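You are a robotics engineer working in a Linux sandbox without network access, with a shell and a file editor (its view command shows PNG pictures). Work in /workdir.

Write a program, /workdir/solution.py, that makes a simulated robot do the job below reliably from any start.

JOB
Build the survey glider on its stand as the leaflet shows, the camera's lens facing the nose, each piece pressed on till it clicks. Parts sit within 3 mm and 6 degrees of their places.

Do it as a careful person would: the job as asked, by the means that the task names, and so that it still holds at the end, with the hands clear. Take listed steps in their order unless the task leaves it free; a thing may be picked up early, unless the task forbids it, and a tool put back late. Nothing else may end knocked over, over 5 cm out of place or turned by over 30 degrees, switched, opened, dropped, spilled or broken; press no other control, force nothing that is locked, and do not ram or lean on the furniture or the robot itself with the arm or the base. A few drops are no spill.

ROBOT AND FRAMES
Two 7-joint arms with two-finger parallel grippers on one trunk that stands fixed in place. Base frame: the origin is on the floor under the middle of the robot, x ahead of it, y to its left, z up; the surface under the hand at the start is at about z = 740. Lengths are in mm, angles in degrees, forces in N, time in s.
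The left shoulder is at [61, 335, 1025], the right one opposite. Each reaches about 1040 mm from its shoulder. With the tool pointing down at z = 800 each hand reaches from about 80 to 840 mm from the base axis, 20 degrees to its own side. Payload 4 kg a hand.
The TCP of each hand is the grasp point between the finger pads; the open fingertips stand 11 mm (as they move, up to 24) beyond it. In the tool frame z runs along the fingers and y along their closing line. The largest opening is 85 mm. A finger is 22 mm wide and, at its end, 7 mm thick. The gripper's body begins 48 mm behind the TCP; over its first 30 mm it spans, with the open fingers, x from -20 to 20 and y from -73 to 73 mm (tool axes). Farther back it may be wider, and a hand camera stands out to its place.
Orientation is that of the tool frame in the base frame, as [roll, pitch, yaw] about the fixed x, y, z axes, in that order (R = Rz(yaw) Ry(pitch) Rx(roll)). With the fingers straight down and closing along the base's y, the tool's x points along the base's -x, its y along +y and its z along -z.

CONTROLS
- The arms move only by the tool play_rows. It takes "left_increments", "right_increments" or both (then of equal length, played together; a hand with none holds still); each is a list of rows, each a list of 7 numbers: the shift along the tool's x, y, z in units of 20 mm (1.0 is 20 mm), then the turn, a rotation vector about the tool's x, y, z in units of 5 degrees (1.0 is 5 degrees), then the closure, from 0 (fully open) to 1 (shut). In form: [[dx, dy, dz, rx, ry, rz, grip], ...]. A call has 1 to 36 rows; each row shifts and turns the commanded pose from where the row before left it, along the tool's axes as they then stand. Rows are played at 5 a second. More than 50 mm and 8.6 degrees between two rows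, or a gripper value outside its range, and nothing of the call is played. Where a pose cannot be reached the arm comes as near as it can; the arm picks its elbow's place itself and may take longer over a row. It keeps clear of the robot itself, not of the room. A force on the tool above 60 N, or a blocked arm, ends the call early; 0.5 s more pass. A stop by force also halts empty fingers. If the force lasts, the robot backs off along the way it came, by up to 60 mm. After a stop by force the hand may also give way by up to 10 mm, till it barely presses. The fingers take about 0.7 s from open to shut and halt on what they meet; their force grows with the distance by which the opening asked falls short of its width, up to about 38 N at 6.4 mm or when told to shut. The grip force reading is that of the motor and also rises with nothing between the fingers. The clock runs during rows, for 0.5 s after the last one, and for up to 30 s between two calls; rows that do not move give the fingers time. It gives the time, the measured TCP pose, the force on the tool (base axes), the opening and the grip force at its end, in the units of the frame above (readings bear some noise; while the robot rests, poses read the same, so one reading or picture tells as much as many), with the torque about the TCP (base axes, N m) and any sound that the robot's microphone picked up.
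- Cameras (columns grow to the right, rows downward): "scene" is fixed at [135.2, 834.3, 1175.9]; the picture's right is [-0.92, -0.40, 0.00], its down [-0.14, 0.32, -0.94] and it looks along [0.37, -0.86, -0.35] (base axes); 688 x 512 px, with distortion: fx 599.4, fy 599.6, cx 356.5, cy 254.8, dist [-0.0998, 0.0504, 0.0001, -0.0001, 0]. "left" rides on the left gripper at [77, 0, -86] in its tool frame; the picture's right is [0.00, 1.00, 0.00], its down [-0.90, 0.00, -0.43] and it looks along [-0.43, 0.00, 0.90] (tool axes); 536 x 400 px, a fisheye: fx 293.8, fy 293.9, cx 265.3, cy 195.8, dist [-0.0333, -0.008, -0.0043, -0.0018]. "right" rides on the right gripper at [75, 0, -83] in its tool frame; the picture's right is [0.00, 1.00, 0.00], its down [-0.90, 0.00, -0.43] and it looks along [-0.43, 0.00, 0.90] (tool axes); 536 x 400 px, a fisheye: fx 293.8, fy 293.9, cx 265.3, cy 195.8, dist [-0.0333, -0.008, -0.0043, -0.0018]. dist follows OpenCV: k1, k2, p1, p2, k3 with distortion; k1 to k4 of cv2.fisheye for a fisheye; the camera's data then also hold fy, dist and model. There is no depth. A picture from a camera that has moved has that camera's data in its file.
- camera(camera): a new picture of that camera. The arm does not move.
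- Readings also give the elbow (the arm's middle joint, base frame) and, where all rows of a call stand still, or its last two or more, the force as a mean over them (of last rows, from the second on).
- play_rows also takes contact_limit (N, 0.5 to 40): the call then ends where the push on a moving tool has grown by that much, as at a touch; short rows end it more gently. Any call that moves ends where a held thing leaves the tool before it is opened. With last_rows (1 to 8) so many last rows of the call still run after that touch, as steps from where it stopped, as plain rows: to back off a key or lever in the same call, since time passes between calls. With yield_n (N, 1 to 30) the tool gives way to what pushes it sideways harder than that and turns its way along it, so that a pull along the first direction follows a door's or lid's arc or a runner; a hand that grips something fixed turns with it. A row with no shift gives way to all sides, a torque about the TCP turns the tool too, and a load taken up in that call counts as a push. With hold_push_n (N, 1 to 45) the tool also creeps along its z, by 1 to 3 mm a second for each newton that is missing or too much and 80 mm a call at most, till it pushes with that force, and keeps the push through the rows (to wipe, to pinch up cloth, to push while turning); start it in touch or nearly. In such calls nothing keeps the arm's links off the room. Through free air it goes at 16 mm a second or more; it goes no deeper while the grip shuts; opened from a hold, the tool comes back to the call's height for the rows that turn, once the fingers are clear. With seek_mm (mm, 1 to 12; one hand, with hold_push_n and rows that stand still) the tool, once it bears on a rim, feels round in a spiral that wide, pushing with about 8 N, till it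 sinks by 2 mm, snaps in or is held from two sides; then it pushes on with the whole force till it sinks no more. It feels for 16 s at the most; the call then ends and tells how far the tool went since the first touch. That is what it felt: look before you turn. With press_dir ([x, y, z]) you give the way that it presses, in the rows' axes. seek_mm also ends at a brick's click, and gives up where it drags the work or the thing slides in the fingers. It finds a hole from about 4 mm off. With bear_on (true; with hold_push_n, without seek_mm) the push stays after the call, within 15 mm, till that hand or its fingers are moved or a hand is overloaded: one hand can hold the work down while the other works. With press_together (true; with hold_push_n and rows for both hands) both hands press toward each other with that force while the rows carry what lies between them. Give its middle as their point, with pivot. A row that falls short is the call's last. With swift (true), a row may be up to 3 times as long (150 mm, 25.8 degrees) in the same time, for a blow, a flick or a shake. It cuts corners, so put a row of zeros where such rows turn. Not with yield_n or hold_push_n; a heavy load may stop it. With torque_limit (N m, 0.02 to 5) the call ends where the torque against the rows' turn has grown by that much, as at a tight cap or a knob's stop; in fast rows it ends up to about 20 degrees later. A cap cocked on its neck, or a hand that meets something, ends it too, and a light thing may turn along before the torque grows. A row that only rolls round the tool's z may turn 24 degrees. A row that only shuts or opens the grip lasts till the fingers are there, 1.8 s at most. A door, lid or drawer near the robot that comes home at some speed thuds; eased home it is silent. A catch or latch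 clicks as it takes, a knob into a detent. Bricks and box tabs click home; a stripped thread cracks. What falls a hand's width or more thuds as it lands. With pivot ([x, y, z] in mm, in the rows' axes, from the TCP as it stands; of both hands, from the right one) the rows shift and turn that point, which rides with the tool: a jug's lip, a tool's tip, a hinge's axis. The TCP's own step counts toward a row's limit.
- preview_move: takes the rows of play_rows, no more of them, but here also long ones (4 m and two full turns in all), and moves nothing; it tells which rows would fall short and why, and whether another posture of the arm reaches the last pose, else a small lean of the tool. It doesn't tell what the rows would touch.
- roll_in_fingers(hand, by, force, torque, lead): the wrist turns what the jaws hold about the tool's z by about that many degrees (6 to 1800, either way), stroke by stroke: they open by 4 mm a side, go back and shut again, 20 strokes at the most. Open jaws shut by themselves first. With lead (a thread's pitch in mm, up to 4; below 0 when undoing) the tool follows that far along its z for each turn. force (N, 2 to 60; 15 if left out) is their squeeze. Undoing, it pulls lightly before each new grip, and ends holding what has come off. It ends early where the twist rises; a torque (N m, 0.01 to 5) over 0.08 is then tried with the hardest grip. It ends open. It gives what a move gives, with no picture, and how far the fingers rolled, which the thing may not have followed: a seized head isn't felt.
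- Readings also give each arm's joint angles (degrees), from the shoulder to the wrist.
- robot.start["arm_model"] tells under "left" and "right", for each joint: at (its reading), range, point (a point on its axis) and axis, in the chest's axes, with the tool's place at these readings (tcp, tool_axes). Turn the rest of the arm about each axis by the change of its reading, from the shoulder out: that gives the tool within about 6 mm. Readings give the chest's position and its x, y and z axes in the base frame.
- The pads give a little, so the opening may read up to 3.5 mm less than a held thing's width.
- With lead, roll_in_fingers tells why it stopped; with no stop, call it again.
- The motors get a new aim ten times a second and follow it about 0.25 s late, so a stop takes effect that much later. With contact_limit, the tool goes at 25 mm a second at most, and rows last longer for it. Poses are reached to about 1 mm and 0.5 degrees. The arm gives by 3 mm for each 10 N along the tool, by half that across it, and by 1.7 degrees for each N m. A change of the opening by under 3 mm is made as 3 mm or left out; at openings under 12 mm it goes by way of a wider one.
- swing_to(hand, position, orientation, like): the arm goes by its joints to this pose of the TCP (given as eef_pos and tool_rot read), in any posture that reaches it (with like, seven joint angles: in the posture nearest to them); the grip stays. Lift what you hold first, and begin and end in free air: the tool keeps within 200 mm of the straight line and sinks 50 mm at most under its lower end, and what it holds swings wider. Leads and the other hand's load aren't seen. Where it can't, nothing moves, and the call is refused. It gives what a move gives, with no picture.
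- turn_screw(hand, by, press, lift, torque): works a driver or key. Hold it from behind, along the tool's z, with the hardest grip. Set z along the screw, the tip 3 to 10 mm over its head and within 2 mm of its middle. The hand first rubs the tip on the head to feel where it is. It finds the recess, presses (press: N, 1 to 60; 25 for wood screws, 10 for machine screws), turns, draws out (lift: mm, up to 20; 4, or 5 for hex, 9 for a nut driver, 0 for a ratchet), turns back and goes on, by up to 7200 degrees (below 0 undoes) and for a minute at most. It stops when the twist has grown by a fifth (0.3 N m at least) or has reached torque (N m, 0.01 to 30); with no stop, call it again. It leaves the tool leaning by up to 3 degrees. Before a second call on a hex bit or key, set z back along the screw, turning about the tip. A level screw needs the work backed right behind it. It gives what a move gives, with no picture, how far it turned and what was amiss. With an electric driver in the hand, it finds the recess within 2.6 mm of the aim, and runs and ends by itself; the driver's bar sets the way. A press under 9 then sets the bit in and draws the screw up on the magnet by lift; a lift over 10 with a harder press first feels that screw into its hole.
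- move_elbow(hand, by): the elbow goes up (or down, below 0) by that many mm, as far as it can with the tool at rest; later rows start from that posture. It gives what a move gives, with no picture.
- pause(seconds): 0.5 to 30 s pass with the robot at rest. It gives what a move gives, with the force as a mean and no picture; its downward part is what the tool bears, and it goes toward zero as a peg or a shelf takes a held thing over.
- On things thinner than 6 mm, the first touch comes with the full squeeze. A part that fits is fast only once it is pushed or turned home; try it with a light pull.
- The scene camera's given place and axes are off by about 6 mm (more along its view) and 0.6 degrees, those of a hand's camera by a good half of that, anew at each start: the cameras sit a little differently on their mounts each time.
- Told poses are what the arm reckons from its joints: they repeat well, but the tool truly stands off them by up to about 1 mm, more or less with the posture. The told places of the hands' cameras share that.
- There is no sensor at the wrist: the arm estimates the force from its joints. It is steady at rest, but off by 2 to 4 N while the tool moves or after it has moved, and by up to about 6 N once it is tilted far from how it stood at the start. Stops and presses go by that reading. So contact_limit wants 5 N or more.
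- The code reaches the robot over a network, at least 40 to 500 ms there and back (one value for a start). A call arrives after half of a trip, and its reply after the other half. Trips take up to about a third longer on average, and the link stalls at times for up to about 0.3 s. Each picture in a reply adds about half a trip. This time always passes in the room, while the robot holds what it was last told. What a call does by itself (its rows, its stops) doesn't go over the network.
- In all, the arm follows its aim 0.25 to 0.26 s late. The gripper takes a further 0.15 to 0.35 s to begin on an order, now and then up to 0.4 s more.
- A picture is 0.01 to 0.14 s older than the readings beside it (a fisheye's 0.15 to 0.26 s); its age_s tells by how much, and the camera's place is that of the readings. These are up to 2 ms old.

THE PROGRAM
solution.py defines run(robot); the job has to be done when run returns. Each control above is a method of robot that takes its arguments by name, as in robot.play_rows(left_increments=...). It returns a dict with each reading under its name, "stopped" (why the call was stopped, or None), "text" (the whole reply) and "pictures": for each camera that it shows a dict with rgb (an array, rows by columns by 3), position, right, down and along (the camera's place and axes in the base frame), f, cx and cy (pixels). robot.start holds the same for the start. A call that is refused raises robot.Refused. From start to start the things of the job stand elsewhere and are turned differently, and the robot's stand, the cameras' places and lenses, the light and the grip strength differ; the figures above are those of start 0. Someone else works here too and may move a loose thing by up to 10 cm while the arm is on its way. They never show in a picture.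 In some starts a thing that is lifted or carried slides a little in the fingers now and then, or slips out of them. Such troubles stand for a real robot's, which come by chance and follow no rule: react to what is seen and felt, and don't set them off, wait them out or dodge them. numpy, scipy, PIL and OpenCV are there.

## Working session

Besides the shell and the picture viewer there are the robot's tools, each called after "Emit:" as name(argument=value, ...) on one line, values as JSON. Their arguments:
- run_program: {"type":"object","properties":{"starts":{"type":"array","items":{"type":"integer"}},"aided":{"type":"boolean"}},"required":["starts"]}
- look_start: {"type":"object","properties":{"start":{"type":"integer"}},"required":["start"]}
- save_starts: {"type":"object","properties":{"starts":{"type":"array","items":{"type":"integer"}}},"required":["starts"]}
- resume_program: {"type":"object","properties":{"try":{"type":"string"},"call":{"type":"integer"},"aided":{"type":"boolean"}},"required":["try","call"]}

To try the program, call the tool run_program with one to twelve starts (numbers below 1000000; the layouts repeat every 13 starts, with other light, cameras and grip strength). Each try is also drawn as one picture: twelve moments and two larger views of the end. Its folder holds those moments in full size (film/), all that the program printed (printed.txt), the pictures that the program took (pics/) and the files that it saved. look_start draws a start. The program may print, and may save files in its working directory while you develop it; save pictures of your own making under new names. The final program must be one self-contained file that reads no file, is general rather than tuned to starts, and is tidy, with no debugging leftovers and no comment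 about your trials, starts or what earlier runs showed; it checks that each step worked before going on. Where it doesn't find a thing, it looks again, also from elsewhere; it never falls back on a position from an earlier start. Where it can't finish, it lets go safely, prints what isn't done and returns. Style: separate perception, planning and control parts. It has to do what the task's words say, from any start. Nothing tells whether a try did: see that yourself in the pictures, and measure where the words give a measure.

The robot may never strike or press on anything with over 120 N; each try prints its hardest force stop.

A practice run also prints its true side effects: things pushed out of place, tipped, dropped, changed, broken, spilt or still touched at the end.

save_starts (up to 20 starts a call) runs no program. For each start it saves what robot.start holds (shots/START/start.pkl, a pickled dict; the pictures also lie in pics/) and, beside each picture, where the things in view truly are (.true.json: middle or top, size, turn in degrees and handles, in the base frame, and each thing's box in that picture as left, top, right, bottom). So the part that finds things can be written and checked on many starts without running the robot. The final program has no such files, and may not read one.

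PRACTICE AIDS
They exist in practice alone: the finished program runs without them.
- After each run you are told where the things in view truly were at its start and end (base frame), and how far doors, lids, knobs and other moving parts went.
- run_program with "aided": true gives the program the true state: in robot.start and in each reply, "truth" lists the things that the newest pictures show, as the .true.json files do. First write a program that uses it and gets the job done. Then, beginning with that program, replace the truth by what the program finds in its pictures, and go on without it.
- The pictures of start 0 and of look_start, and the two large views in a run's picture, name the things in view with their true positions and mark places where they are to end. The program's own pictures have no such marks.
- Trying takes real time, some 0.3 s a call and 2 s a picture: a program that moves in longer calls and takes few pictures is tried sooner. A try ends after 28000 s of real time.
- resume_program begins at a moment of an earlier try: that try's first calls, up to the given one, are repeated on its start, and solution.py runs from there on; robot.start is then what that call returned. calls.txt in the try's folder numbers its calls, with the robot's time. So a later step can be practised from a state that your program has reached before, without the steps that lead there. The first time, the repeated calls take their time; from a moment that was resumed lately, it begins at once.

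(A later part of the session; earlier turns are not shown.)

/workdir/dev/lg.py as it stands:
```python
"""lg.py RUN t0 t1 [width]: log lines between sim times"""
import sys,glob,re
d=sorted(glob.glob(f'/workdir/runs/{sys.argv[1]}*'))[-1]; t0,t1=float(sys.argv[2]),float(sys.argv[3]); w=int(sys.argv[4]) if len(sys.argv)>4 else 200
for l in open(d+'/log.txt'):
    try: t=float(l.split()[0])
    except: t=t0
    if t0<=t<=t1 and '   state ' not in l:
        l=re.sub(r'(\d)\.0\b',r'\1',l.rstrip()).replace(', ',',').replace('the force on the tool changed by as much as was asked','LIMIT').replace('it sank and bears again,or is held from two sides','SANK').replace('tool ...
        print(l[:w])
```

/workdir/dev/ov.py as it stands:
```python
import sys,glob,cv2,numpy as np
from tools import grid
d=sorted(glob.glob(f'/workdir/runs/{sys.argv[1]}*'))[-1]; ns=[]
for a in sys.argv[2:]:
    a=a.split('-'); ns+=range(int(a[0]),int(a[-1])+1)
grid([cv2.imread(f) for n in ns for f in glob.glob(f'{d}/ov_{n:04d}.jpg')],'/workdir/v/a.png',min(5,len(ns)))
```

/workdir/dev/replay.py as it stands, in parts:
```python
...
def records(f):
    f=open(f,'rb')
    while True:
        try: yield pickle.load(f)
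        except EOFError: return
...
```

```bash
cd /workdir; for s in 5 7 8 9 10 11 12; do echo "--- $s"; awk '/== green/,/== wing clamp/' runs/019_start$s/log.txt | grep -E "==|PRESS|seated|@" | sed -E 's/n[0-9]+ \[[^]]*\] \[[^]]*\]//; s/, /,/g; s/ +/ /g' | cut -c1-170; done
```

```text
--- 5
 478.7 == green-tipped wing cpu 47
 546.1 held#114 lr [0.85,0.69] G0.75 d[-1.7,0.4,-0.5] @[29.1,2.7,80.0] tilt0.6 yaw-0.2
 548.8 held#116 lr [0.82,0.68] G0.73 d[-0.3,0.3,0.0] @[29.4,0.7,69.8] tilt0.5 yaw0.2
 566.5 PRESS 35.0 3 moved [ 0.7 1.6 -44.3] F [-0.3,1.4,-0.9] w 38.4 ['the left tool went since the first touch: [0.2,1.1,-1.4]','heard: snap'] it sank and bears again,or 
 570.6 seated#118 0.79 0.7 [0.4,0.6,0.4] [-0.3,-0.7,-0.6]
 570.6 == red-tipped wing cpu 53
 594.3 held#124 rl [0.7,0.46] G0.66 d[0.0,1.9,0.1] @[31.7,2.6,67.3] tilt3.8 yaw1.4
 597.0 held#126 rl [0.82,0.47] G0.65 d[0.1,0.0,-0.2] @[28.2,-0.1,59.6] tilt2.8 yaw-0.7
 618.6 PRESS 35.0 3 moved [ -0.7 -1.3 -33.6] F [-0.6,0.5,7.6] w 38.4 ['the right tool went since the first touch: [-0.8,-0.7,-0.2]'] 
 619.5 held#128 rl [0.78,0.56] G0.62 d[-0.1,0.1,0.3] @[30.6,0.4,19.7] tilt1.4 yaw-1.0
 623.7 PRESS None None moved [ 0.4 -0.2 -2.1] F [-2.8,-1.9,2.8] w 38.4 ['heard: snap'] the force on the tool changed by as much as was asked
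 627.2 seated#130 0.75 0.66 [0.1,-0.2,0.2] [0.9,-0.1,-1.2]
 627.2 == wing clamp cpu 57
--- 7
 489.7 == green-tipped wing cpu 53
 540.7 held#112 lr [0.71,0.68] G0.80 d[-0.2,0.6,-0.1] @[29.0,-1.6,79.1] tilt3.7 yaw0.1
 543.0 held#114 lr [0.73,0.69] G0.81 d[0.2,-0.1,-0.2] @[29.1,-0.4,68.7] tilt0.5 yaw-0.2
 562.1 PRESS 35.0 3 moved [ 1.1 0.3 -46.8] F [2.3,1.2,1.8] w 38.2 ['the left tool went since the first touch: [0.7,-0.3,-2.8]','heard: snap'] it sank and bears again,or i
 566.3 seated#116 0.85 0.82 [0.0,0.7,-0.4] [0.2,0.8,0.7]
 566.3 == red-tipped wing cpu 57
 635.8 held#130 lr [0.69,0.62] G0.71 d[0.5,0.2,-0.3] @[28.4,-0.3,68.0] tilt0.5 yaw-0.3
 638.1 held#132 lr [0.7,0.62] G0.71 d[-0.1,-0.4,0.2] @[29.5,0.9,59.0] tilt0.2 yaw-0.3
 650.2 PRESS 35.0 3 moved [ 0.1 1.2 -33.9] F [1.4,0.3,2.3] w 38.2 ['the left tool went since the first touch: [0.2,1.1,-10.1]','heard: snap'] it sank and bears again,or i
 654.0 seated#134 0.7 0.71 [-0.3,0.3,-0.6] [-0.2,-0.1,0.6]
 654.0 == wing clamp cpu 68
--- 8
 472.1 == green-tipped wing cpu 59
 502.1 held#110 lr [0.66,0.63] G0.69 d[-1.1,0.7,0.9] @[31.5,1.2,77.3] tilt3.8 yaw0.5
 504.7 held#112 lr [0.65,0.65] G0.76 d[0.3,0.1,-0.1] @[29.0,1.6,68.9] tilt0.2 yaw0.2
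 528.5 PRESS 35.0 3 moved [ 0.4 -2.5 -43.8] F [-0.5,-0.5,5.9] w 38.4 ['the left tool went since the first touch: [0.6,-1.0,-0.3]'] 
 529.4 held#114 lr [0.68,0.74] G0.76 d[0.1,-0.1,-0.5] @[30.0,-0.1,20.2] tilt2.0 yaw1.9
 534.5 PRESS None None moved [ 0.4 0.2 -4.4] F [-0.1,-1.1,0.4] w 38.4 ['heard: snap'] the force on the tool changed by as much as was asked
 537.8 seated#116 0.79 0.72 [-0.1,0.8,1.1] [6.9,-1.6,0.3]
 547.6 PRESS None None moved [ 0.5 -0.6 -5.1] F [0.9,-0.3,1.0] w 38.4 ['heard: snap'] the force on the tool changed by as much as was asked
 550.7 seated#118 0.8 0.76 [-0.1,0.2,-1.0] [0.1,1.5,0.1]
 550.7 == red-tipped wing cpu 63
 588.4 held#124 rl [0.81,0.35] G0.70 d[0.1,-1.4,0.2] @[29.2,0.8,68.2] tilt1.2 yaw-0.4
 591.0 held#126 rl [0.8,0.38] G0.71 d[0.0,-0.2,-0.0] @[30.9,0.5,58.7] tilt0.3 yaw0.0
 612.6 PRESS 35.0 3 moved [ 0.1 -0.9 -33.8] F [-2.2,0.0,2.3] w 38.4 ['the right tool went since the first touch: [0.1,-0.4,0.9]'] 
 613.5 held#128 rl [0.77,0.5] G0.69 d[-0.0,0.1,-0.5] @[30.5,-0.6,20.9] tilt1.5 yaw0.2
 618.5 PRESS None None moved [-0.1 1. -3.4] F [-4.0,0.6,1.6] w 38.4 ['heard: snap'] the force on the tool changed by as much as was asked
 621.8 seated#130 0.76 0.72 [0.2,-0.5,-0.9] [-0.9,-1.5,0.1]
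 621.8 == wing clamp cpu 68
--- 9
 698.3 == green-tipped wing cpu 56
 738.6 held#120 lr [0.78,0.58] G0.76 d[-1.5,-1.0,-0.7] @[28.2,0.5,80.2] tilt0.6 yaw-0.3
 742.2 held#122 lr [0.76,0.61] G0.76 d[0.4,0.0,-0.1] @[28.9,1.3,69.8] tilt0.3 yaw0.3
 750.8 PRESS 35.0 3 moved [ -1.5 1.7 -45.5] F [1.0,0.1,0.6] w 38.5 ['the left tool went since the first touch: [-1.1,1.1,-38.5]','heard: snap'] it sank and bears again,or
 756.0 seated#124 0.76 0.75 [-0.0,0.6,0.7] [-1.0,-0.2,-0.3]
 756.0 == red-tipped wing cpu 59
 807.6 held#134 rl [0.75,0.59] G0.65 d[-1.2,0.6,0.2] @[29.3,0.8,68.6] tilt1.3 yaw0.0
 811.4 held#136 rl [0.77,0.58] G0.64 d[-0.1,0.1,-0.6] @[30.4,0.6,58.9] tilt0.3 yaw-0.1
 834.6 PRESS 35.0 3 moved [ -0.5 0.8 -34. ] F [-0.5,-3.5,6.4] w 38.5 ['the right tool went since the first touch: [-0.8,0.5,-0.2]'] 
 835.7 held#138 rl [0.63,0.69] G0.62 d[0.0,0.5,0.4] @[30.3,-0.9,21.7] tilt0.2 yaw-1.9
 841.2 PRESS None None moved [ 0.2 0.3 -1.8] F [-0.3,-2.1,1.7] w 38.5 ['heard: snap'] the force on the tool changed by as much as was asked
 845.0 seated#140 0.77 0.67 [-0.0,-0.2,0.1] [0.2,0.0,-1.9]
 845.0 == wing clamp cpu 63
--- 10
 523.4 == green-tipped wing cpu 57
 594.4 held#115 lr [0.78,0.32] G0.75 d[-0.8,-0.7,-2.3] @[29.0,-2.6,79.1] tilt0.8 yaw-0.2
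 596.9 held#117 lr [0.75,0.5] G0.72 d[0.4,-0.5,0.2] @[28.7,-1.0,67.0] tilt0.9 yaw-0.2
 604.0 PRESS 35.0 3 moved [ -1.4 0.4 -47.1] F [0.7,-0.7,1.3] w 38.3 ['the left tool went since the first touch: [-0.8,1.3,-37.3]','heard: snap'] it sank and bears again,o
 608.1 seated#119 0.69 0.75 [0.1,0.3,0.0] [-0.4,-0.0,-0.2]
 608.1 == red-tipped wing cpu 63
 654.2 held#131 rl [0.61,0.45] G0.79 d[-0.9,-0.1,0.5] @[29.7,0.0,68.0] tilt4.6 yaw0.1
 657.0 held#133 rl [0.62,0.41] G0.78 d[-0.1,-0.1,-0.0] @[29.9,0.8,58.3] tilt0.1 yaw0.2
 671.7 PRESS 35.0 3 moved [ 0.1 0.4 -34.8] F [0.0,-1.8,1.0] w 38.3 ['the right tool went since the first touch: [0.1,0.2,-1.1]','heard: snap'] it sank and bears again,or 
 675.8 seated#135 0.8 0.78 [0.0,-0.2,0.5] [0.2,-0.3,-0.7]
 675.8 == wing clamp cpu 68
--- 11
 513.0 == green-tipped wing cpu 46
 542.5 held#110 lr [0.7,0.54] G0.73 d[-0.0,0.7,-0.8] @[29.4,-1.2,78.9] tilt0.9 yaw-0.2
 545.4 held#112 lr [0.66,0.6] G0.77 d[0.1,-0.3,0.3] @[29.6,-0.9,69.4] tilt0.7 yaw0.1
 558.7 PRESS 35.0 3 moved [ -1.2 -1. -43.7] F [1.5,-0.6,0.8] w 38.3 ['the left tool went since the first touch: [-0.6,0.2,-1.1]','heard: snap'] it sank and bears again,or
 563.0 seated#114 0.75 0.7 [-0.3,0.6,0.9] [-1.2,-0.8,-0.3]
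 563.0 == red-tipped wing cpu 49
 589.7 held#122 rl [0.8,0.44] G0.69 d[0.5,-1.2,0.9] @[30.3,-0.1,68.2] tilt2.1 yaw0.5
 592.5 held#124 rl [0.81,0.47] G0.71 d[0.0,0.1,-0.4] @[29.4,1.1,59.8] tilt0.9 yaw-0.2
 614.4 PRESS 35.0 3 moved [ -0.5 -0.5 -34.2] F [2.2,1.4,7.9] w 38.3 ['the right tool went since the first touch: [-0.4,-0.9,-0.1]'] 
 615.3 held#126 rl [0.66,0.66] G0.70 d[0.2,-0.3,-0.2] @[29.9,0.1,21.1] tilt0.2 yaw-0.2
 619.8 PRESS None None moved [ 0. 0.5 -1.9] F [-0.6,-0.8,3.2] w 38.3 ['heard: snap'] the force on the tool changed by as much as was asked
 623.0 seated#128 0.75 0.7 [0.0,-0.2,0.0] [0.2,0.4,-0.3]
 623.0 == wing clamp cpu 53
--- 12
 527.3 == green-tipped wing cpu 57
 556.2 held#124 lr [0.63,0.64] G0.83 d[0.3,-0.2,-0.2] @[29.6,2.5,79.0] tilt0.3 yaw-0.1
 558.5 held#126 lr [0.64,0.69] G0.82 d[-0.3,-0.2,0.1] @[29.3,0.9,68.7] tilt0.4 yaw-0.1
 565.0 PRESS 35.0 3 moved [ -0.7 0.8 -44.7] F [-1.2,-1.4,-0.1] w 38.4 ['the left tool went since the first touch: [-1.0,0.7,-37.1]','heard: snap'] it sank and bears again
 568.9 seated#128 0.79 0.82 [0.1,0.7,0.1] [0.0,-0.5,-0.2]
 568.9 == red-tipped wing cpu 60
 615.4 held#138 rl [0.65,0.6] G0.62 d[-0.5,1.5,1.2] @[29.9,1.6,67.3] tilt0.3 yaw-0.1
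 617.6 held#140 rl [0.66,0.57] G0.63 d[-0.3,0.0,-0.1] @[30.5,0.1,59.4] tilt0.4 yaw-0.1
 631.8 PRESS 35.0 3 moved [ 1.3 -0.2 -35.4] F [2.3,1.0,0.5] w 38.4 ['the right tool went since the first touch: [0.5,0.2,-1.4]','heard: snap'] it sank and bears again,or 
 635.7 seated#142 0.74 0.62 [0.1,-0.1,-0.1] [0.1,0.3,-0.2]
 635.7 == wing clamp cpu 64
```

```bash
cd /workdir && awk '/== long pin in hole 9/,0' runs/019_start6/log.txt | sed -E 's/, /,/g; s/ +/ /g' | cut -c1-230 | head -50
```

```text
 328.0 == long pin in hole 9 cpu 41
 328.0 state 4 call 177
 328.0 take left long pin [300.7,-309.5,748.5] (0,-4.5,5)X lean0 c3.9 open28 
 342.1 track#55 long pin 0.92/0.92 d[1.1,0.8,-1.9] a3 | short pin 0.93/0.93 d[3.7,0.9,-3.7] a3
 344.6 track#57 long pin 0.92/0.93 d[-0.8,0.3,1.7] a1 | short pin 0.86/1.00 d[-0.2,0.4,0.2] a3
 347.5 note left [295.3,-310.4,771.9] F [-3.0,0.7,10.6] w 28.7 [] 
 349.0 note left [295.5,-310.5,771.7] F [-4.0,1.0,17.6] w 28.7 [] 
 349.0 move left [296.0,-309.6,766.0] off [5.8 0.2] dj 10 [60.0,71.0,-37.0,42.0,37.0,75.0,88.0] []
 351.9 EXC close_on Mishap('the fingers did not get hold of the long pin')
 357.3 move left [480.0,370.0,1060.0] off [2.4 0.3] dj 31 [-25.0,18.0,-26.0,85.0,8.0,79.0,88.0] []
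 357.3 take left long pin [301.2,-308.9,746.2] (0,-4.5,5)X lean0 c4.0 open28 
 374.9 track#58 long pin 0.92/0.92 d[-1.1,1.3,-1.2] a2 | short pin 0.95/0.95 d[-2.7,1.1,-0.3] a4
 377.8 track#60 long pin 0.91/0.90 d[0.2,0.1,0.3] a0 | short pin 0.91/0.90 d[0.3,0.2,1.4] a7
 380.7 move left [294.5,-308.1,765.7] off [7.1 0.3] dj 20 [68.0,66.0,-7.0,45.0,9.0,68.0,-82.0] stopped in row 5 (left hand): the force on the tool changed by as much as was asked []
 382.2 EXC close_on Mishap('the fingers did not get hold of the long pin')
 387.8 move left [480.0,370.0,1060.0] off [2.3 0.1] dj 30 [-26.0,18.0,-27.0,85.0,8.0,79.0,88.0] []
 387.8 take right long pin [300.3,-307.3,746.1] (0,-4.5,5)X lean-20 c4.1 open28 
 400.0 track#61 long pin 0.94/0.94 d[-1.1,-1.6,-0.3] a1 | short pin 0.93/0.93 d[-1.1,-1.1,-1.0] a2
 402.4 track#63 long pin 0.91/0.89 d[0.4,-0.1,0.8] a0 | short pin 0.90/0.89 d[0.6,-0.5,1.7] a2
 405.1 move right [302.3,-308.5,768.3] off [7.6 0.2] dj 35 [3.0,36.0,-4.0,126.0,4.0,37.0,-3.0] stopped in row 4 (right hand): the force on the tool changed by as much as was asked []
 406.7 EXC close_on Mishap('the fingers did not get hold of the long pin')
 410.5 take right long pin [299.5,-308.9,746.1] (0,-4.5,5)X lean10 c5.0 open28 
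 444.6 track#64 long pin 0.96/0.96 d[1.6,-0.3,0.2] a1 | short pin 0.94/0.94 d[2.3,-0.5,-1.4] a2
 447.5 track#66 long pin 0.92/0.92 d[-0.8,0.3,1.3] a1 | short pin 0.90/1.00 d[-0.1,0.5,-0.1] a3
 450.1 move right [299.0,-309.6,769.2] off [5.1 0.3] dj 13 [-18.0,35.0,-30.0,135.0,36.0,27.0,144.0] stopped in row 4 (right hand): the force on the tool changed by as much as was asked []
 451.7 EXC close_on Mishap('the fingers did not get hold of the long pin')
 455.8 take left long pin [300.3,-309.1,747.9] (0,-4.5,1)X lean-20 c6.4 open28 
 455.8 EXC take Mishap('there is no clear way for the left hand')
 455.8 take right long pin [300.3,-309.1,747.9] (0,-4.5,5)X lean-10 c6.6 open28 
 489.5 track#67 long pin 0.92/0.92 d[0.1,0.4,-1.5] a0 | short pin 0.94/0.94 d[-2.3,0.9,-0.5] a2
 492.4 track#69 long pin 0.88/0.88 d[1.1,-0.3,1.3] a0 | short pin 0.89/0.89 d[0.7,-0.9,1.7] a3
 495.2 move right [300.0,-309.7,769.2] off [4.5 0.2] dj 47 [-1.0,31.0,-6.0,136.0,5.0,21.0,-2.0] stopped in row 4 (right hand): the force on the tool changed by as much as was asked []
 496.8 EXC close_on Mishap('the fingers did not get hold of the long pin')
 500.6 take left long pin [301.5,-308.9,747.9] (0,-4.5,1)X lean20 c6.7 open28 
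 500.6 EXC take Mishap('there is no clear way for the left hand')
 500.6 take right long pin [301.5,-308.9,747.9] (0,-4.5,5)X lean10 c7.7 open28 
 534.7 track#70 long pin 0.93/0.93 d[-0.7,-0.2,-0.9] a1 | short pin 0.93/0.93 d[1.5,-0.5,-1.3] a2
 537.6 track#72 long pin 0.91/0.91 d[-0.3,0.1,0.3] a2 | short pin 0.90/1.00 d[-0.5,0.3,0.7] a3
 540.3 move right [298.8,-310.2,768.8] off [4.5 0.2] dj 14 [-20.0,35.0,-31.0,136.0,37.0,25.0,145.0] stopped in row 4 (right hand): the force on the tool changed by as much as was asked []
 541.9 EXC close_on Mishap('the fingers did not get hold of the long pin')
 546.0 take left long pin [300.5,-309.1,747.5] (0,-4.5,5)X lean0 c8.2 open28 
 574.0 track#73 long pin 0.95/0.95 d[-0.4,1.5,-1.7] a1 | short pin 0.93/0.93 d[-1.2,1.7,-1.1] a2
 576.3 track#75 long pin 0.92/0.89 d[0.2,0.2,0.5] a1 | short pin 0.95/0.94 d[0.2,0.1,1.9] a6
 580.8 note left [294.3,-309.8,771.7] F [-4.0,3.6,14.1] w 28.7 [] 
 580.8 move left [294.6,-308.6,765.7] off [6.1 0.2] dj 26 [71.0,68.0,-1.0,41.0,4.0,72.0,-79.0] []
 583.7 EXC close_on Mishap('the fingers did not get hold of the long pin')
 589.1 move left [480.0,370.0,1060.0] off [2.7 0.3] dj 41 [-17.0,17.0,-16.0,85.0,5.0,79.0,91.0] []
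 589.1 take left long pin [300.3,-307.4,746.1] (0,-4.5,5)X lean0 c7.9 open28 
 615.0 track#76 long pin 0.94/0.94 d[1.5,-1.3,0.2] a3 | short pin 0.93/0.93 d[3.0,-1.4,-2.7] a2
 617.9 track#78 long pin 0.92/0.91 d[-0.5,-0.0,0.4] a1 | short pin 0.87/1.00 d[-0.9,0.1,1.2] a3
```

```bash
cd /workdir && cat dev/cl.py; python3 dev/cl.py 019_start8 500 552 left | cut -c1-260; python3 dev/ov.py 019_start8 111-118
```

```text
"""cl.py RUN t0 t1 hand: calls"""
from replay import *
run,t0,t1,h=sys.argv[1],float(sys.argv[2]),float(sys.argv[3]),sys.argv[4]
for n,k,r in records(run_dir(run)+'/calls.pkl'):
    if t0<=r['t']<=t1 and n!='camera' and (h+'_increments' in k or k.get('hand')==h):
        rows=k.get(h+'_increments',[])
        print(f"{r['t']:.1f}",n[:5],len(rows),rows and round(rows[-1][6],2),{a:b for a,b in k.items() if 'incr' not in a and a not in('hand','press_dir','like','position','orientation')} or '',r[h+'_eef_pos'],r[h+'_tool_rot'],'F',r[h+'_contact_force'],'w',r[h+'_grip_width'],np.round(r[h+'_joint angles']).astype(int).tolist(),(r['stopped'] or '')[:70],[l[:40] for l in r['text'].split('\n') if 'heard' in l] or '')
504.7 play_ 4 1.0  [492.1, -34.2, 895.2] [177.2, -2.2, 71.2] F [-1.0, -1.1, -0.9] w 38.4 [46, 41, 7, 76, -2, 62, -110]  
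507.1 play_ 3 1.0  [492.7, -33.9, 890.0] [177.2, -2.2, 71.2] F [0.4, -0.4, 0.2] w 38.4 [46, 41, 7, 76, -2, 61, -110]  
528.5 play_ 5 1.0 {'hold_push_n': 35.0, 'seek_mm': 3} [493.1, -36.4, 846.2] [177.7, -2.8, 73.2] F [-0.5, -0.5, 5.9] w 38.4 [47, 45, 9, 78, -3, 57, -112]  
529.4 play_ 1 1.0  [493.1, -36.5, 846.2] [177.7, -2.8, 73.2] F [-0.6, -0.6, 6.0] w 38.4 [47, 45, 9, 78, -3, 57, -112]  
534.5 play_ 18 1.0 {'contact_limit': 40} [493.5, -36.3, 841.8] [178.2, -2.3, 72.3] F [-0.1, -1.1, 0.4] w 38.4 [46, 45, 8, 78, -4, 57, -110] stopped in row 16 (left hand): the force on the tool changed by as muc ['heard: snap']
536.1 play_ 3 0.42  [491.8, -35.7, 840.9] [177.5, -2.7, 72.3] F [-0.6, -0.3, 1.1] w 50.0 [47, 45, 9, 79, -3, 55, -111]  ['heard: pop']
537.8 play_ 5 0.42  [485.9, -37.5, 900.0] [177.1, -3.0, 72.4] F [0.7, -1.6, -1.5] w 50.0 [48, 40, 10, 76, -3, 63, -112]  
541.7 play_ 7 0.42 {'contact_limit': 10} [493.2, -32.9, 845.8] [179.3, -0.7, 71.3] F [-0.7, -1.8, 0.2] w 50.0 [44, 45, 8, 78, -5, 58, -108]  
543.5 play_ 3 1.0  [494.1, -33.2, 846.3] [179.0, -0.7, 71.4] F [2.4, -1.0, 0.8] w 38.4 [45, 45, 8, 78, -5, 57, -108]  
547.6 play_ 17 1.0 {'contact_limit': 40} [494.6, -33.8, 841.2] [179.0, -0.1, 71.4] F [0.9, -0.3, 1.0] w 38.4 [44, 45, 8, 78, -6, 56, -107] stopped in row 17 (left hand): the force on the tool changed by as muc ['heard: snap']
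549.1 play_ 3 0.42  [493.2, -33.1, 840.5] [179.3, -0.5, 71.4] F [0.3, 0.0, -0.5] w 50.3 [44, 45, 8, 78, -6, 57, -107]  
550.7 play_ 5 0.42  [491.1, -32.6, 900.6] [179.4, -0.9, 71.4] F [-1.4, -1.6, -0.9] w 50.3 [45, 41, 8, 74, -5, 65, -108]  
```

View /workdir/v/a.png

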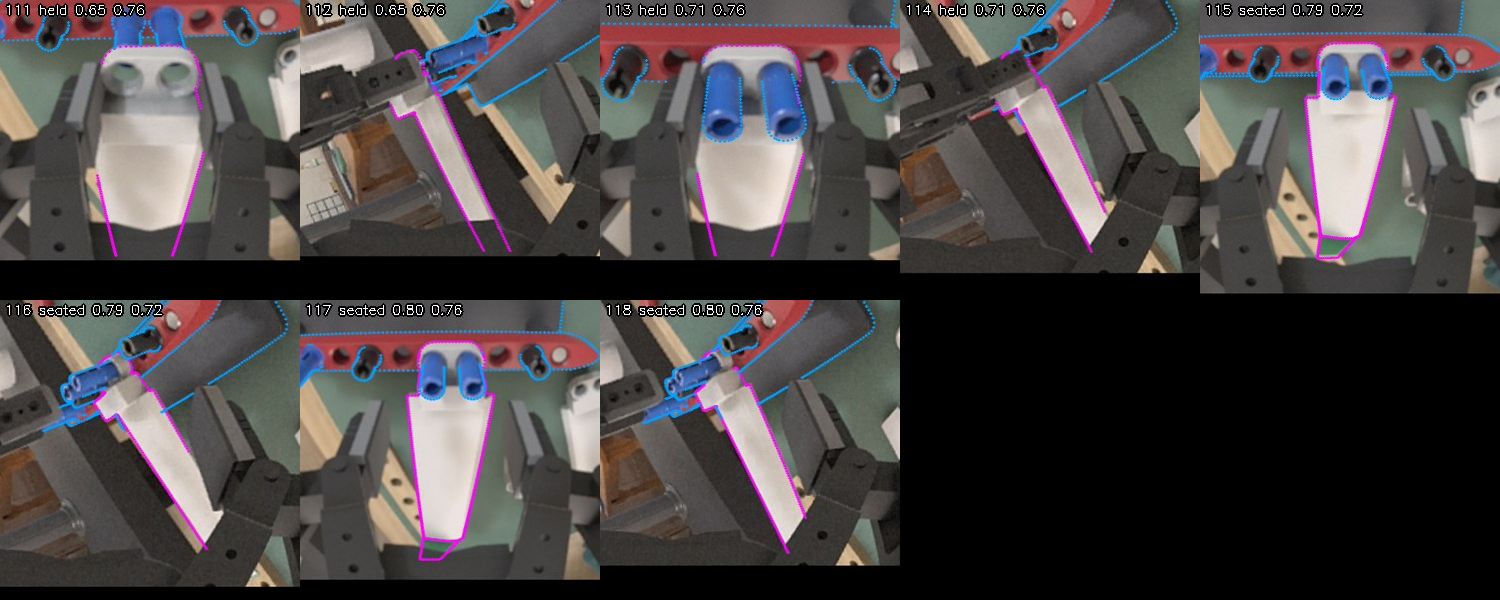

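```bash
cd /workdir && cat > dev/snd.py <<'EOF'
"""snd.py RUN...: sounds other than single snaps, force stops"""
from replay import *
import collections
for d in sorted(sum([glob.glob(f'/workdir/runs/{a}*') for a in sys.argv[1:]],[])):
    if not os.path.exists(d+'/calls.pkl'): continue
    steps=[(float(l.split()[0]),l.split('== ')[1].split(' cpu')[0]) for l in open(d+'/log.txt') if ' == ' in l]
    c=collections.defaultdict(list)
    for n,k,r in records(d+'/calls.pkl'):
        st=([s for t,s in steps if t<r['t']] or ['survey'])[-1]
        for l in r['text'].split('\n'):
            if 'heard' in l: c[st].append(f"{l[7:]}@{r['t']:.0f}")
        if r['stopped'] and 'as much as was asked' not in r['stopped'] and 'sank' not in r['stopped'] and 'felt' not in r['stopped']: c[st].append(f"[{r['stopped'].split(': ',1)[-1][:50]}]@{r['t']:.0f}")
    print(os.path.basename(d),{s:v for s,v in c.items() if len(v)!=1 or not v[0].startswith('snap@')})
EOF
python3 dev/snd.py 014 016 017 019
```

```text
014_start3 {'green-tipped wing': ['thud@586', '[the held thing left the tool; the commanded pose i]@586', 'snap@640']}
014_start4 {}
016_start3 {}
017_start0 {}
017_start1 {'long pin in hole 4': ['[the force on the tool passed its limit at 60 N (th]@412'], 'green-tipped wing': ['[the force on the tool passed its limit at 60 N (th]@1148', '[the held thing left the tool; the commanded pose i]@1232', '[the held thing left the tool; the commanded pose i]@1233', 'thud@1265']}
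017_start2 {'green-tipped wing': ['[the held thing left the tool; the commanded pose i]@427', '[the held thing left the tool; the commanded pose i]@442', '[the held thing left the tool; the commanded pose i]@443', 'snap@548']}
017_start4 {}
019_start10 {'green-tipped wing': ['[the held thing left the tool; the commanded pose i]@561', 'snap@604'], 'camera pod': ['snap@1018', '[the force on the tool passed its limit at 60 N (th]@1018']}
019_start11 {}
019_start12 {}
019_start5 {'tailplane': ['[the force on the tool passed its limit at 60 N (th]@699', 'snap@760']}
019_start6 {}
019_start7 {}
019_start8 {'green-tipped wing': ['snap@534', 'pop@536', 'snap@548']}
019_start9 {'short pin in hole 1': ['thud@499', '[the held thing left the tool; the commanded pose i]@499', 'snap@592']}
```

```bash
cd /workdir && python3 dev/lg.py 019_start5 676 720 200; echo; python3 dev/lg.py 019_start10 1005 1030 200; python3 dev/cl.py 019_start10 1005 1030 left | cut -c1-230;  python3 dev/cl.py 019_start10 1005 1030 right | cut -c1-230; echo;  python3 dev/lg.py 019_start10 523 575 200
```

```text
 676.5 seated#142 0.73 0.69 [0.6,-0.7,0.2] [0.1,0.5,0.2]
 676.5 == tailplane cpu 60
 676.5 take right tailplane [425.8,-338.1,746.7] (0,0,8.5)Y lean0 c0.6 open35
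 692.8 track#143 tailplane 0.77/0.77 d[-0.3,-0.7,1.9] a2
 695.1 track#145 tailplane 0.76/0.77 d[-0.1,-0.1,-0.3] a0
 698.9 closed right 18.4 for 18.6
 700.4 EXC take Slip('the fingers are empty')
 703 search ['tailplane']
 707.4 found tailplane [425.7,-339.8,746.5] [-0.02 0.01 1. ]
 707.4 take right tailplane [425.7,-339.8,746.5] (0,0,8.5)Y lean0 c0.4 open35
 710.9 track#146 tailplane 0.77/0.77 d[-0.5,1.2,2.2] a1
 713.4 track#148 tailplane 0.73/0.74 d[-0.3,-0.3,-0.8] a1
 717.8 closed right 18.4 for 18.6
 719.5 held#149 r [0.84] n1 [0,0.1,-0.6] [0.1,0.7,-0.1]
 719.5 seat right [528.2,-63.2,816.7]

1013 PRESS 35 3 moved [ 1.6 0.2 -22.1] F [-7.4,-7.4,9.4] w 26.1 ['the right went: [0.6,0.6,-0.2]']
1013.9 note right [436.8,-59.1,850.9] F [-7.2,-7.5,9.5] w 26.1
1013.9 held#201 rl [0.52,0.46] n11 [-0,-0.5,-0.5] [-0.1,0.8,-1.6] G0.61 d[0.4,0.6,-0] @[-20.6,-0.7,21.5] tilt0.7 yaw0.6
1018.1 PRESS None None moved [ 0.7 -0.5 -5.7] F [-4.3,-4.1,3.7] w 26.1 ['heard: snap'] the force on the tool passed its limit at 60 N (the readings
1021.8 seated#203 0.64 0.66 [0.1,-0,0.4] [0.5,-0.1,-0.1]
1029.2 end cpu 105
1025.6 play_ 12 0.0  [479.5, 369.8, 1061.2] [-180.0, 0.0, -90.0] F [1.1, -0.9, 0.2] w 85.1 [-27, 18, -29, 85, 9, 80, 87]  
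1013.0 play_ 5 1.0 {'hold_push_n': 35.0, 'seek_mm': 3} [436.7, -59.1, 850.9] [179.5, 19.9, -2.4] F [-7.4, -7.4, 9.4] w 26.1 [27, 45, -4, 81, -8, 72, -29]  
1013.9 play_ 1 1.0  [436.8, -59.1, 850.9] [179.5, 19.9, -2.4] F [-7.2, -7.5, 9.5] w 26.1 [27, 45, -4, 81, -8, 72, -29]  
1018.1 play_ 18 1.0 {'contact_limit': 40} [437.5, -59.6, 845.2] [179.5, 19.9, -1.1] F [-4.3, -4.1, 3.7] w 26.1 [27, 46, -4, 80, -7, 72, -28] stopped in row 14 (right hand): the force on the tool passed its limit ['heard: snap']
1019.8 play_ 3 0.57  [438.5, -59.3, 845.4] [179.5, 19.9, -1.1] F [-0.8, -4.0, 2.1] w 37.3 [27, 46, -4, 80, -7, 72, -28]  
1021.8 play_ 7 0.57  [466.4, -58.7, 920.2] [179.5, 19.9, -1.1] F [-2.5, -1.7, 1.1] w 37.3 [26, 44, -4, 69, -7, 85, -28]  
1029.2 play_ 14 0.57  [480.3, -368.9, 1061.3] [179.9, 0.3, 90.0] F [0.5, -1.1, 2.2] w 37.3 [-19, 17, -19, 85, 6, 79, 90]  

 523.4 seated#102 0.72 0.73 [-0.1,0.1,1.8] [0.6,0.2,-0.2]
 523.4 == green-tipped wing cpu 57
 523.4 take left camera pod [386.6,159.9,748.9] (0,0,5)Y lean0 c0.1 open42 ASIDE
 534.1 track#103 camera pod 0.86/0.86 d[-0.2,1.1,-1.8] a2
 536 track#105 camera pod 0.86/0.87 d[0.1,-0,0.3] a0
 540.9 closed left 26.1 for 25.8
 542.6 held#106 l [0.83] n1 [0.1,-0.2,-1.5] [-0.2,0.2,0.9]
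 542.6 put_down
 546.7 move left [366.7,165.2,774.3] off [2. 0.3] dj 67 [38,34,13,125,-18,24,-11] stopped in row 5 (left hand): LIMIT
 550 take left green-tipped wing [495.2,105.6,748.3] (0,-5,4)X lean0 c0.3 open55
 553.7 track#107 green-tipped wing 0.75/0.75 d[1.1,2.6,-0.1] a3 | canopy 0.83/0.83 d[-0.5,2.7,-0.9] a2
 555.5 track#109 green-tipped wing 0.71/0.69 d[-0.2,0.9,-1.4] a2 | canopy 0.82/1.00 d[-0.4,1.9,-1.4] a2
 560 closed left 38.3 for 38.6
 561.3 note left [496.2,114.1,804] F [0.1,-0.7,-0.3] w 9.9 stopped in row 5 (left hand): the held thing left the tool; the commanded pose is now the measured one
 561.3 EXC move Slip('the piece has slipped out of the fingers')
 567.6 swing left True
 567.6 search ['green-tipped wing']
 573 found green-tipped wing [496.7,103.9,748.5] [-0.01 -0. 1. ]
 573 take left green-tipped wing [496.7,103.9,748.5] (0,-5,4)X lean0 c0 open55
```

```bash
cd /workdir && awk '/== long pin in hole 4/,/== long pin in hole 8/' runs/019_start10/log.txt | sed -E 's/, /,/g; s/ +/ /g' | cut -c1-200; echo; awk '/== long pin in hole 9/,/== short pin in hole 1/' runs/019_start8/log.txt | sed -E 's/, /,/g; s/ +/ /g' | cut -c1-200 | head -20; grep -h "preview no" runs/019*/log.txt | cut -c1-220
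```

```text
 147.2 == long pin in hole 4 cpu 25
 147.2 state 2 call 88
 147.2 take left long pin [244.9,-90.8,754.9] (0,-4.5,5)X lean0 c3.1 open28 
 158.3 track#25 long pin 0.94/0.94 d[1.1,0.4,-1.1] a2
 160.1 track#27 long pin 0.91/0.90 d[0.2,0.0,-0.2] a0
 164.5 closed left 11.6 for 11.8
 165.9 EXC sight_held Mishap("the long pin doesn't sit in the fingers as it should")
 165.9 held#28 l [0.59] n11 [-49.7,0.4,-0.3] [-0.2,-0.1,179.3] flip18
 165.9 put_down
 176.8 take right long pin [340.1,-134.6,756.5] (0,-4.5,5)X lean0 c2.8 open28 
 184.2 move left [480.0,370.0,1060.0] off [2.9 0.3] dj 31 [-24.0,18.0,-25.0,84.0,8.0,80.0,88.0] []
 187.8 track#29 long pin 0.96/0.96 d[0.6,-0.2,2.9] a179
 193.9 elbow {'hand': 'right','by': 48.4324219276848} [5.5,35.2,-49.3,130.2,48.7,36.2,87.2] 
 195.4 track#31 long pin 0.88/0.86 d[-1.6,0.2,-2.4] a2
 199.8 closed right 11.6 for 11.8
 201.5 EXC sight_held Mishap("the long pin doesn't sit in the fingers as it should")
 201.5 held#32 r [0.6] n11 [-49.7,0.2,-1.7] [-2.2,-0.1,179.7] flip12
 201.5 put_down
 207.1 move right [285.6,-134.5,773.2] off [2.6 0.5] dj 3 [12.0,38.0,-40.0,134.0,60.0,28.0,78.0] stopped in row 5 (right hand): the force on the tool changed by as much as was asked []
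 210.2 take right long pin [340.1,-134.6,756.5] (0,-4.5,5)X lean0 c2.9 open28 
 215.3 track#33 long pin 0.90/0.90 d[3.0,-0.9,-3.8] a180
 223.2 track#35 long pin 0.90/0.92 d[-1.7,1.0,4.2] a2
 227.2 closed right 11.6 for 11.8
 228.8 held#36 r [0.93] n1 [0.4,-0.1,0.2] [0.1,3.4,-0.1] flip-30
 228.8 hand_over [420.4,155.1,832.7] (0,0,24)Y lean0 c0.9
 239.6 held#38 lr [0.86,0.85] n1 [-0.8,-0.1,1.2] [-0.1,-2.0,-0.1] flip-75
 245.4 closed left 11.6 for 11.8
 248.4 held#40 lr [0.6,0.85] n11 [0.3,-0.3,1.4] [-0.7,-2.0,0.1] 
 248.4 seat left [387.1,-60.1,799.3]
 267.8 watch right [454.1,-188.6,900.6] eye [-0.0,-231.0,93.0] setbacks 0
 267.8 held#42 lr [0.77,0.88] n1 [-0.7,0.0,-1.0] [-0.0,-0.5,0.3] G0.76 d[0.6,-0.3,0.2] @[19.7,-0.2,39.2] tilt0.5 yaw179.6
 269.8 held#44 lr [0.78,0.93] n1 [-0.4,-0.0,-0.3] [-0.4,0.1,-0.0] G0.76 d[-0.1,-0.2,0.1] @[19.9,-0.4,29.5] tilt0.2 yaw-180.0
 275.9 PRESS 35.0 3 moved [ -0.5 -0.1 -25.3] F [3.0,-0.3,3.3] w 11.6 ['the left tool went since the first touch: [-1.2,-0.4,-12.5]','heard: snap'] it sank and bears again,or is held from two sides
 280.0 seated#46 0.81 0.78 [0.1,0.4,-1.9] [0.4,0.1,-0.0]
 280.0 == long pin in hole 8 cpu 40

 270.4 == long pin in hole 9 cpu 45
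 270.4 state 4 call 165
 270.4 take right long pin [454.3,-300.8,756.3] (0,-4.5,5)X lean0 c2.6 open28 
 277.9 track#51 long pin 0.92/0.92 d[1.3,0.2,0.9] a1 | short pin 0.85/0.85 d[0.9,-1.4,0.0] a0 | short pin 0.91/1.00 d[-1.3,0.6,-0.3] a1
 279.8 track#53 long pin 0.92/0.92 d[0.2,0.1,0.5] a0 | short pin 0.78/0.70 d[0.6,0.6,1.4] a3 | short pin 0.91/1.00 d[-1.3,0.6,-0.3] a1
 284.1 closed right 11.6 for 11.8
 285.7 EXC sight_held Mishap("the long pin doesn't sit in the fingers as it should")
 285.7 held#54 r [0.75] n1 [-49.5,-0.4,-0.2] [1.7,-0.2,-179.2] flip19
 285.7 put_down
 290.0 move right [453.2,-272.9,774.2] off [2.1 0.3] dj 25 [-1.0,38.0,-13.0,114.0,18.0,31.0,36.0] stopped in row 5 (right hand): the force on the tool changed by as much as was asked []
 293.1 take right long pin [425.9,-320.7,756.6] (0,-4.5,5)X lean0 c3.8 open21 
 295.3 track#55 long pin 0.94/0.94 d[-0.2,-1.6,0.2] a179 | tailplane 0.00/1.00 d[0.0,0.0,0.0] a0 | short pin 0.85/0.85 d[-0.2,-1.0,-0.9] a0 | short pin 0.78/0.78 d[-1.7,-0.5,-1.5] a1
 297.3 track#57 long pin 0.92/0.90 d[0.2,0.3,0.3] a0 | tailplane 0.95/0.95 d[0.8,-0.2,0.9] a1 | short pin 0.84/1.00 d[-0.3,-0.5,-1.0] a0 | short pin 0.78/1.00 d[-1.7,-0.5,-1.5] a1
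 301.6 closed right 11.6 for 11.8
 303.0 held#58 r [0.8] n1 [0.6,0.5,-0.2] [-0.3,-1.0,0.5] flip9
 303.0 hand_over [520.9,-270.8,827.2] (0,0,24)Y lean0 c0.3
 313.1 held#60 lr [0.77,0.8] n1 [-0.1,0.2,-0.2] [0.0,-0.1,0.4] flip-44
 318.6 closed left 11.6 for 11.8
 321.7 held#62 lr [0.62,0.79] n11 [0.8,-0.3,0.6] [-0.9,-1.2,-0.2] 
 321.7 seat left [392.0,4.9,797.4]
```

```bash
cd /workdir && python3 dev/cl.py 019_start5 692 720 right | cut -c1-250; python3 dev/cl.py 019_start10 555 562 left | cut -c1-250; grep -h "flip" runs/017*/log.txt runs/019*/log.txt | awk '{print $3, $NF}' | sed 's/flip//' | sort -k1,1 -k2,2n | awk '{a[length($1)]=a[length($1)]" "$2} END{for(k in a) print k, a[k]}'
```

```text
692.8 play_ 5 0.0  [446.7, -311.7, 859.8] [178.8, 2.1, 141.1] F [-0.7, -0.2, 0.0] w 85.2 [-19, 28, -30, 115, 22, 41, 117]  
695.1 play_ 4 0.59  [424.4, -338.9, 811.5] [179.8, 0.6, 141.6] F [-0.4, 0.5, -0.6] w 34.9 [-20, 32, -25, 120, 25, 32, 118]  
697.8 play_ 5 0.59 {'contact_limit': 10} [424.2, -339.1, 781.4] [179.5, 0.8, 141.6] F [0.4, 0.5, -0.4] w 34.9 [-17, 36, -22, 122, 29, 26, 115]  
698.9 play_ 3 1.0  [424.2, -339.1, 781.9] [179.5, 0.8, 141.6] F [-0.7, 0.6, -1.7] w 18.4 [-17, 35, -22, 122, 29, 27, 115] stopped in row 1 (right hand): the force on the tool passed its limit  
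700.4 play_ 4 1.0  [423.6, -339.2, 812.4] [179.6, 0.6, 141.6] F [-0.8, -0.8, -1.9] w 0.0 [-21, 32, -26, 120, 26, 32, 118]  
703.0 play_ 9 1.0  [479.9, -369.9, 1060.3] [-180.0, 0.2, 90.2] F [-0.7, 1.3, -2.1] w 0.0 [-22, 17, -22, 85, 7, 79, 89]  
705.1 play_ 6 0.0  [410.8, -250.2, 1008.4] [-180.0, 0.0, 89.9] F [-0.5, -0.4, -1.7] w 85.2 [-10, 11, -27, 102, 6, 68, 71]  
707.4 play_ 6 0.0  [500.3, -370.4, 1008.1] [-180.0, 0.0, 89.9] F [-1.0, 0.8, -1.6] w 85.2 [-20, 22, -21, 88, 8, 72, 88]  
710.9 play_ 9 0.0  [447.5, -311.8, 858.8] [-179.5, 0.6, 141.6] F [0.7, -0.9, -1.5] w 85.2 [-19, 29, -31, 113, 22, 44, 117]  
713.4 play_ 4 0.59  [424.9, -338.1, 811.9] [179.6, 0.9, 141.7] F [0.6, -0.8, -0.1] w 34.3 [-21, 32, -27, 120, 28, 32, 116]  
716.0 play_ 5 0.59 {'contact_limit': 10} [424.0, -338.7, 780.4] [179.7, 0.9, 141.7] F [-1.2, -1.0, 0.8] w 34.3 [-18, 36, -23, 122, 31, 27, 112]  
717.8 play_ 3 1.0  [424.3, -338.8, 781.6] [179.6, 1.2, 141.6] F [0.1, -1.1, 1.6] w 18.4 [-18, 36, -23, 122, 31, 27, 112]  
719.5 play_ 5 1.0  [424.2, -339.1, 811.8] [179.4, 1.1, 141.7] F [-0.3, 0.8, -2.9] w 18.4 [-22, 32, -27, 121, 28, 32, 116]  
555.5 play_ 4 0.36  [496.6, 114.2, 805.5] [179.2, -0.6, -87.9] F [0.0, 0.1, 1.2] w 54.8 [21, 41, -7, 96, 6, 44, 58]  
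558.2 play_ 5 0.36 {'contact_limit': 10} [495.5, 114.4, 773.5] [-179.5, -0.2, -88.1] F [-0.4, -0.2, 2.7] w 54.8 [22, 44, -6, 98, 7, 38, 56]  
560.0 play_ 3 1.0  [495.8, 114.3, 773.8] [-179.3, -0.1, -88.0] F [0.1, 0.1, 2.3] w 38.3 [23, 44, -6, 98, 7, 38, 56]  
561.3 play_ 5 1.0  [496.2, 114.1, 804.0] [-179.2, -0.1, -88.1] F [0.1, -0.7, -0.3] w 9.9 [22, 40, -6, 98, 7, 42, 56] stopped in row 5 (left hand): the held thing left the tool; the comman 
1  -43 -41 -28 -18 -5 -2 -1 1 18 -42 -42 -41 -40 -37 -36 -34 -33 -33 -33 -32 -30 -28 -26 -23 -23 -18 -11 -10 -10 -9 -9 -8 -7 -7 -6 -6 -6 -4 -3 -2 -2 -1 -0 0 0 1 1 3 3 3 7 7 8 9 11 11 12 19
2  -81 -76 -75 -71 -70 -69 -67 -64 -63 -63 -63 -59 -58 -58 -57 -56 -55 -54 -54 -52 -50 -47 -45 -44 -39 -37 -35 -33 -33 -32 -31 -31 -30 -30 -29 -28 -28 -27 -27 -25 -25 -24 -22 -20 -19 -16 -12 -81 -71 -69 -67 -27 -26 -8
```

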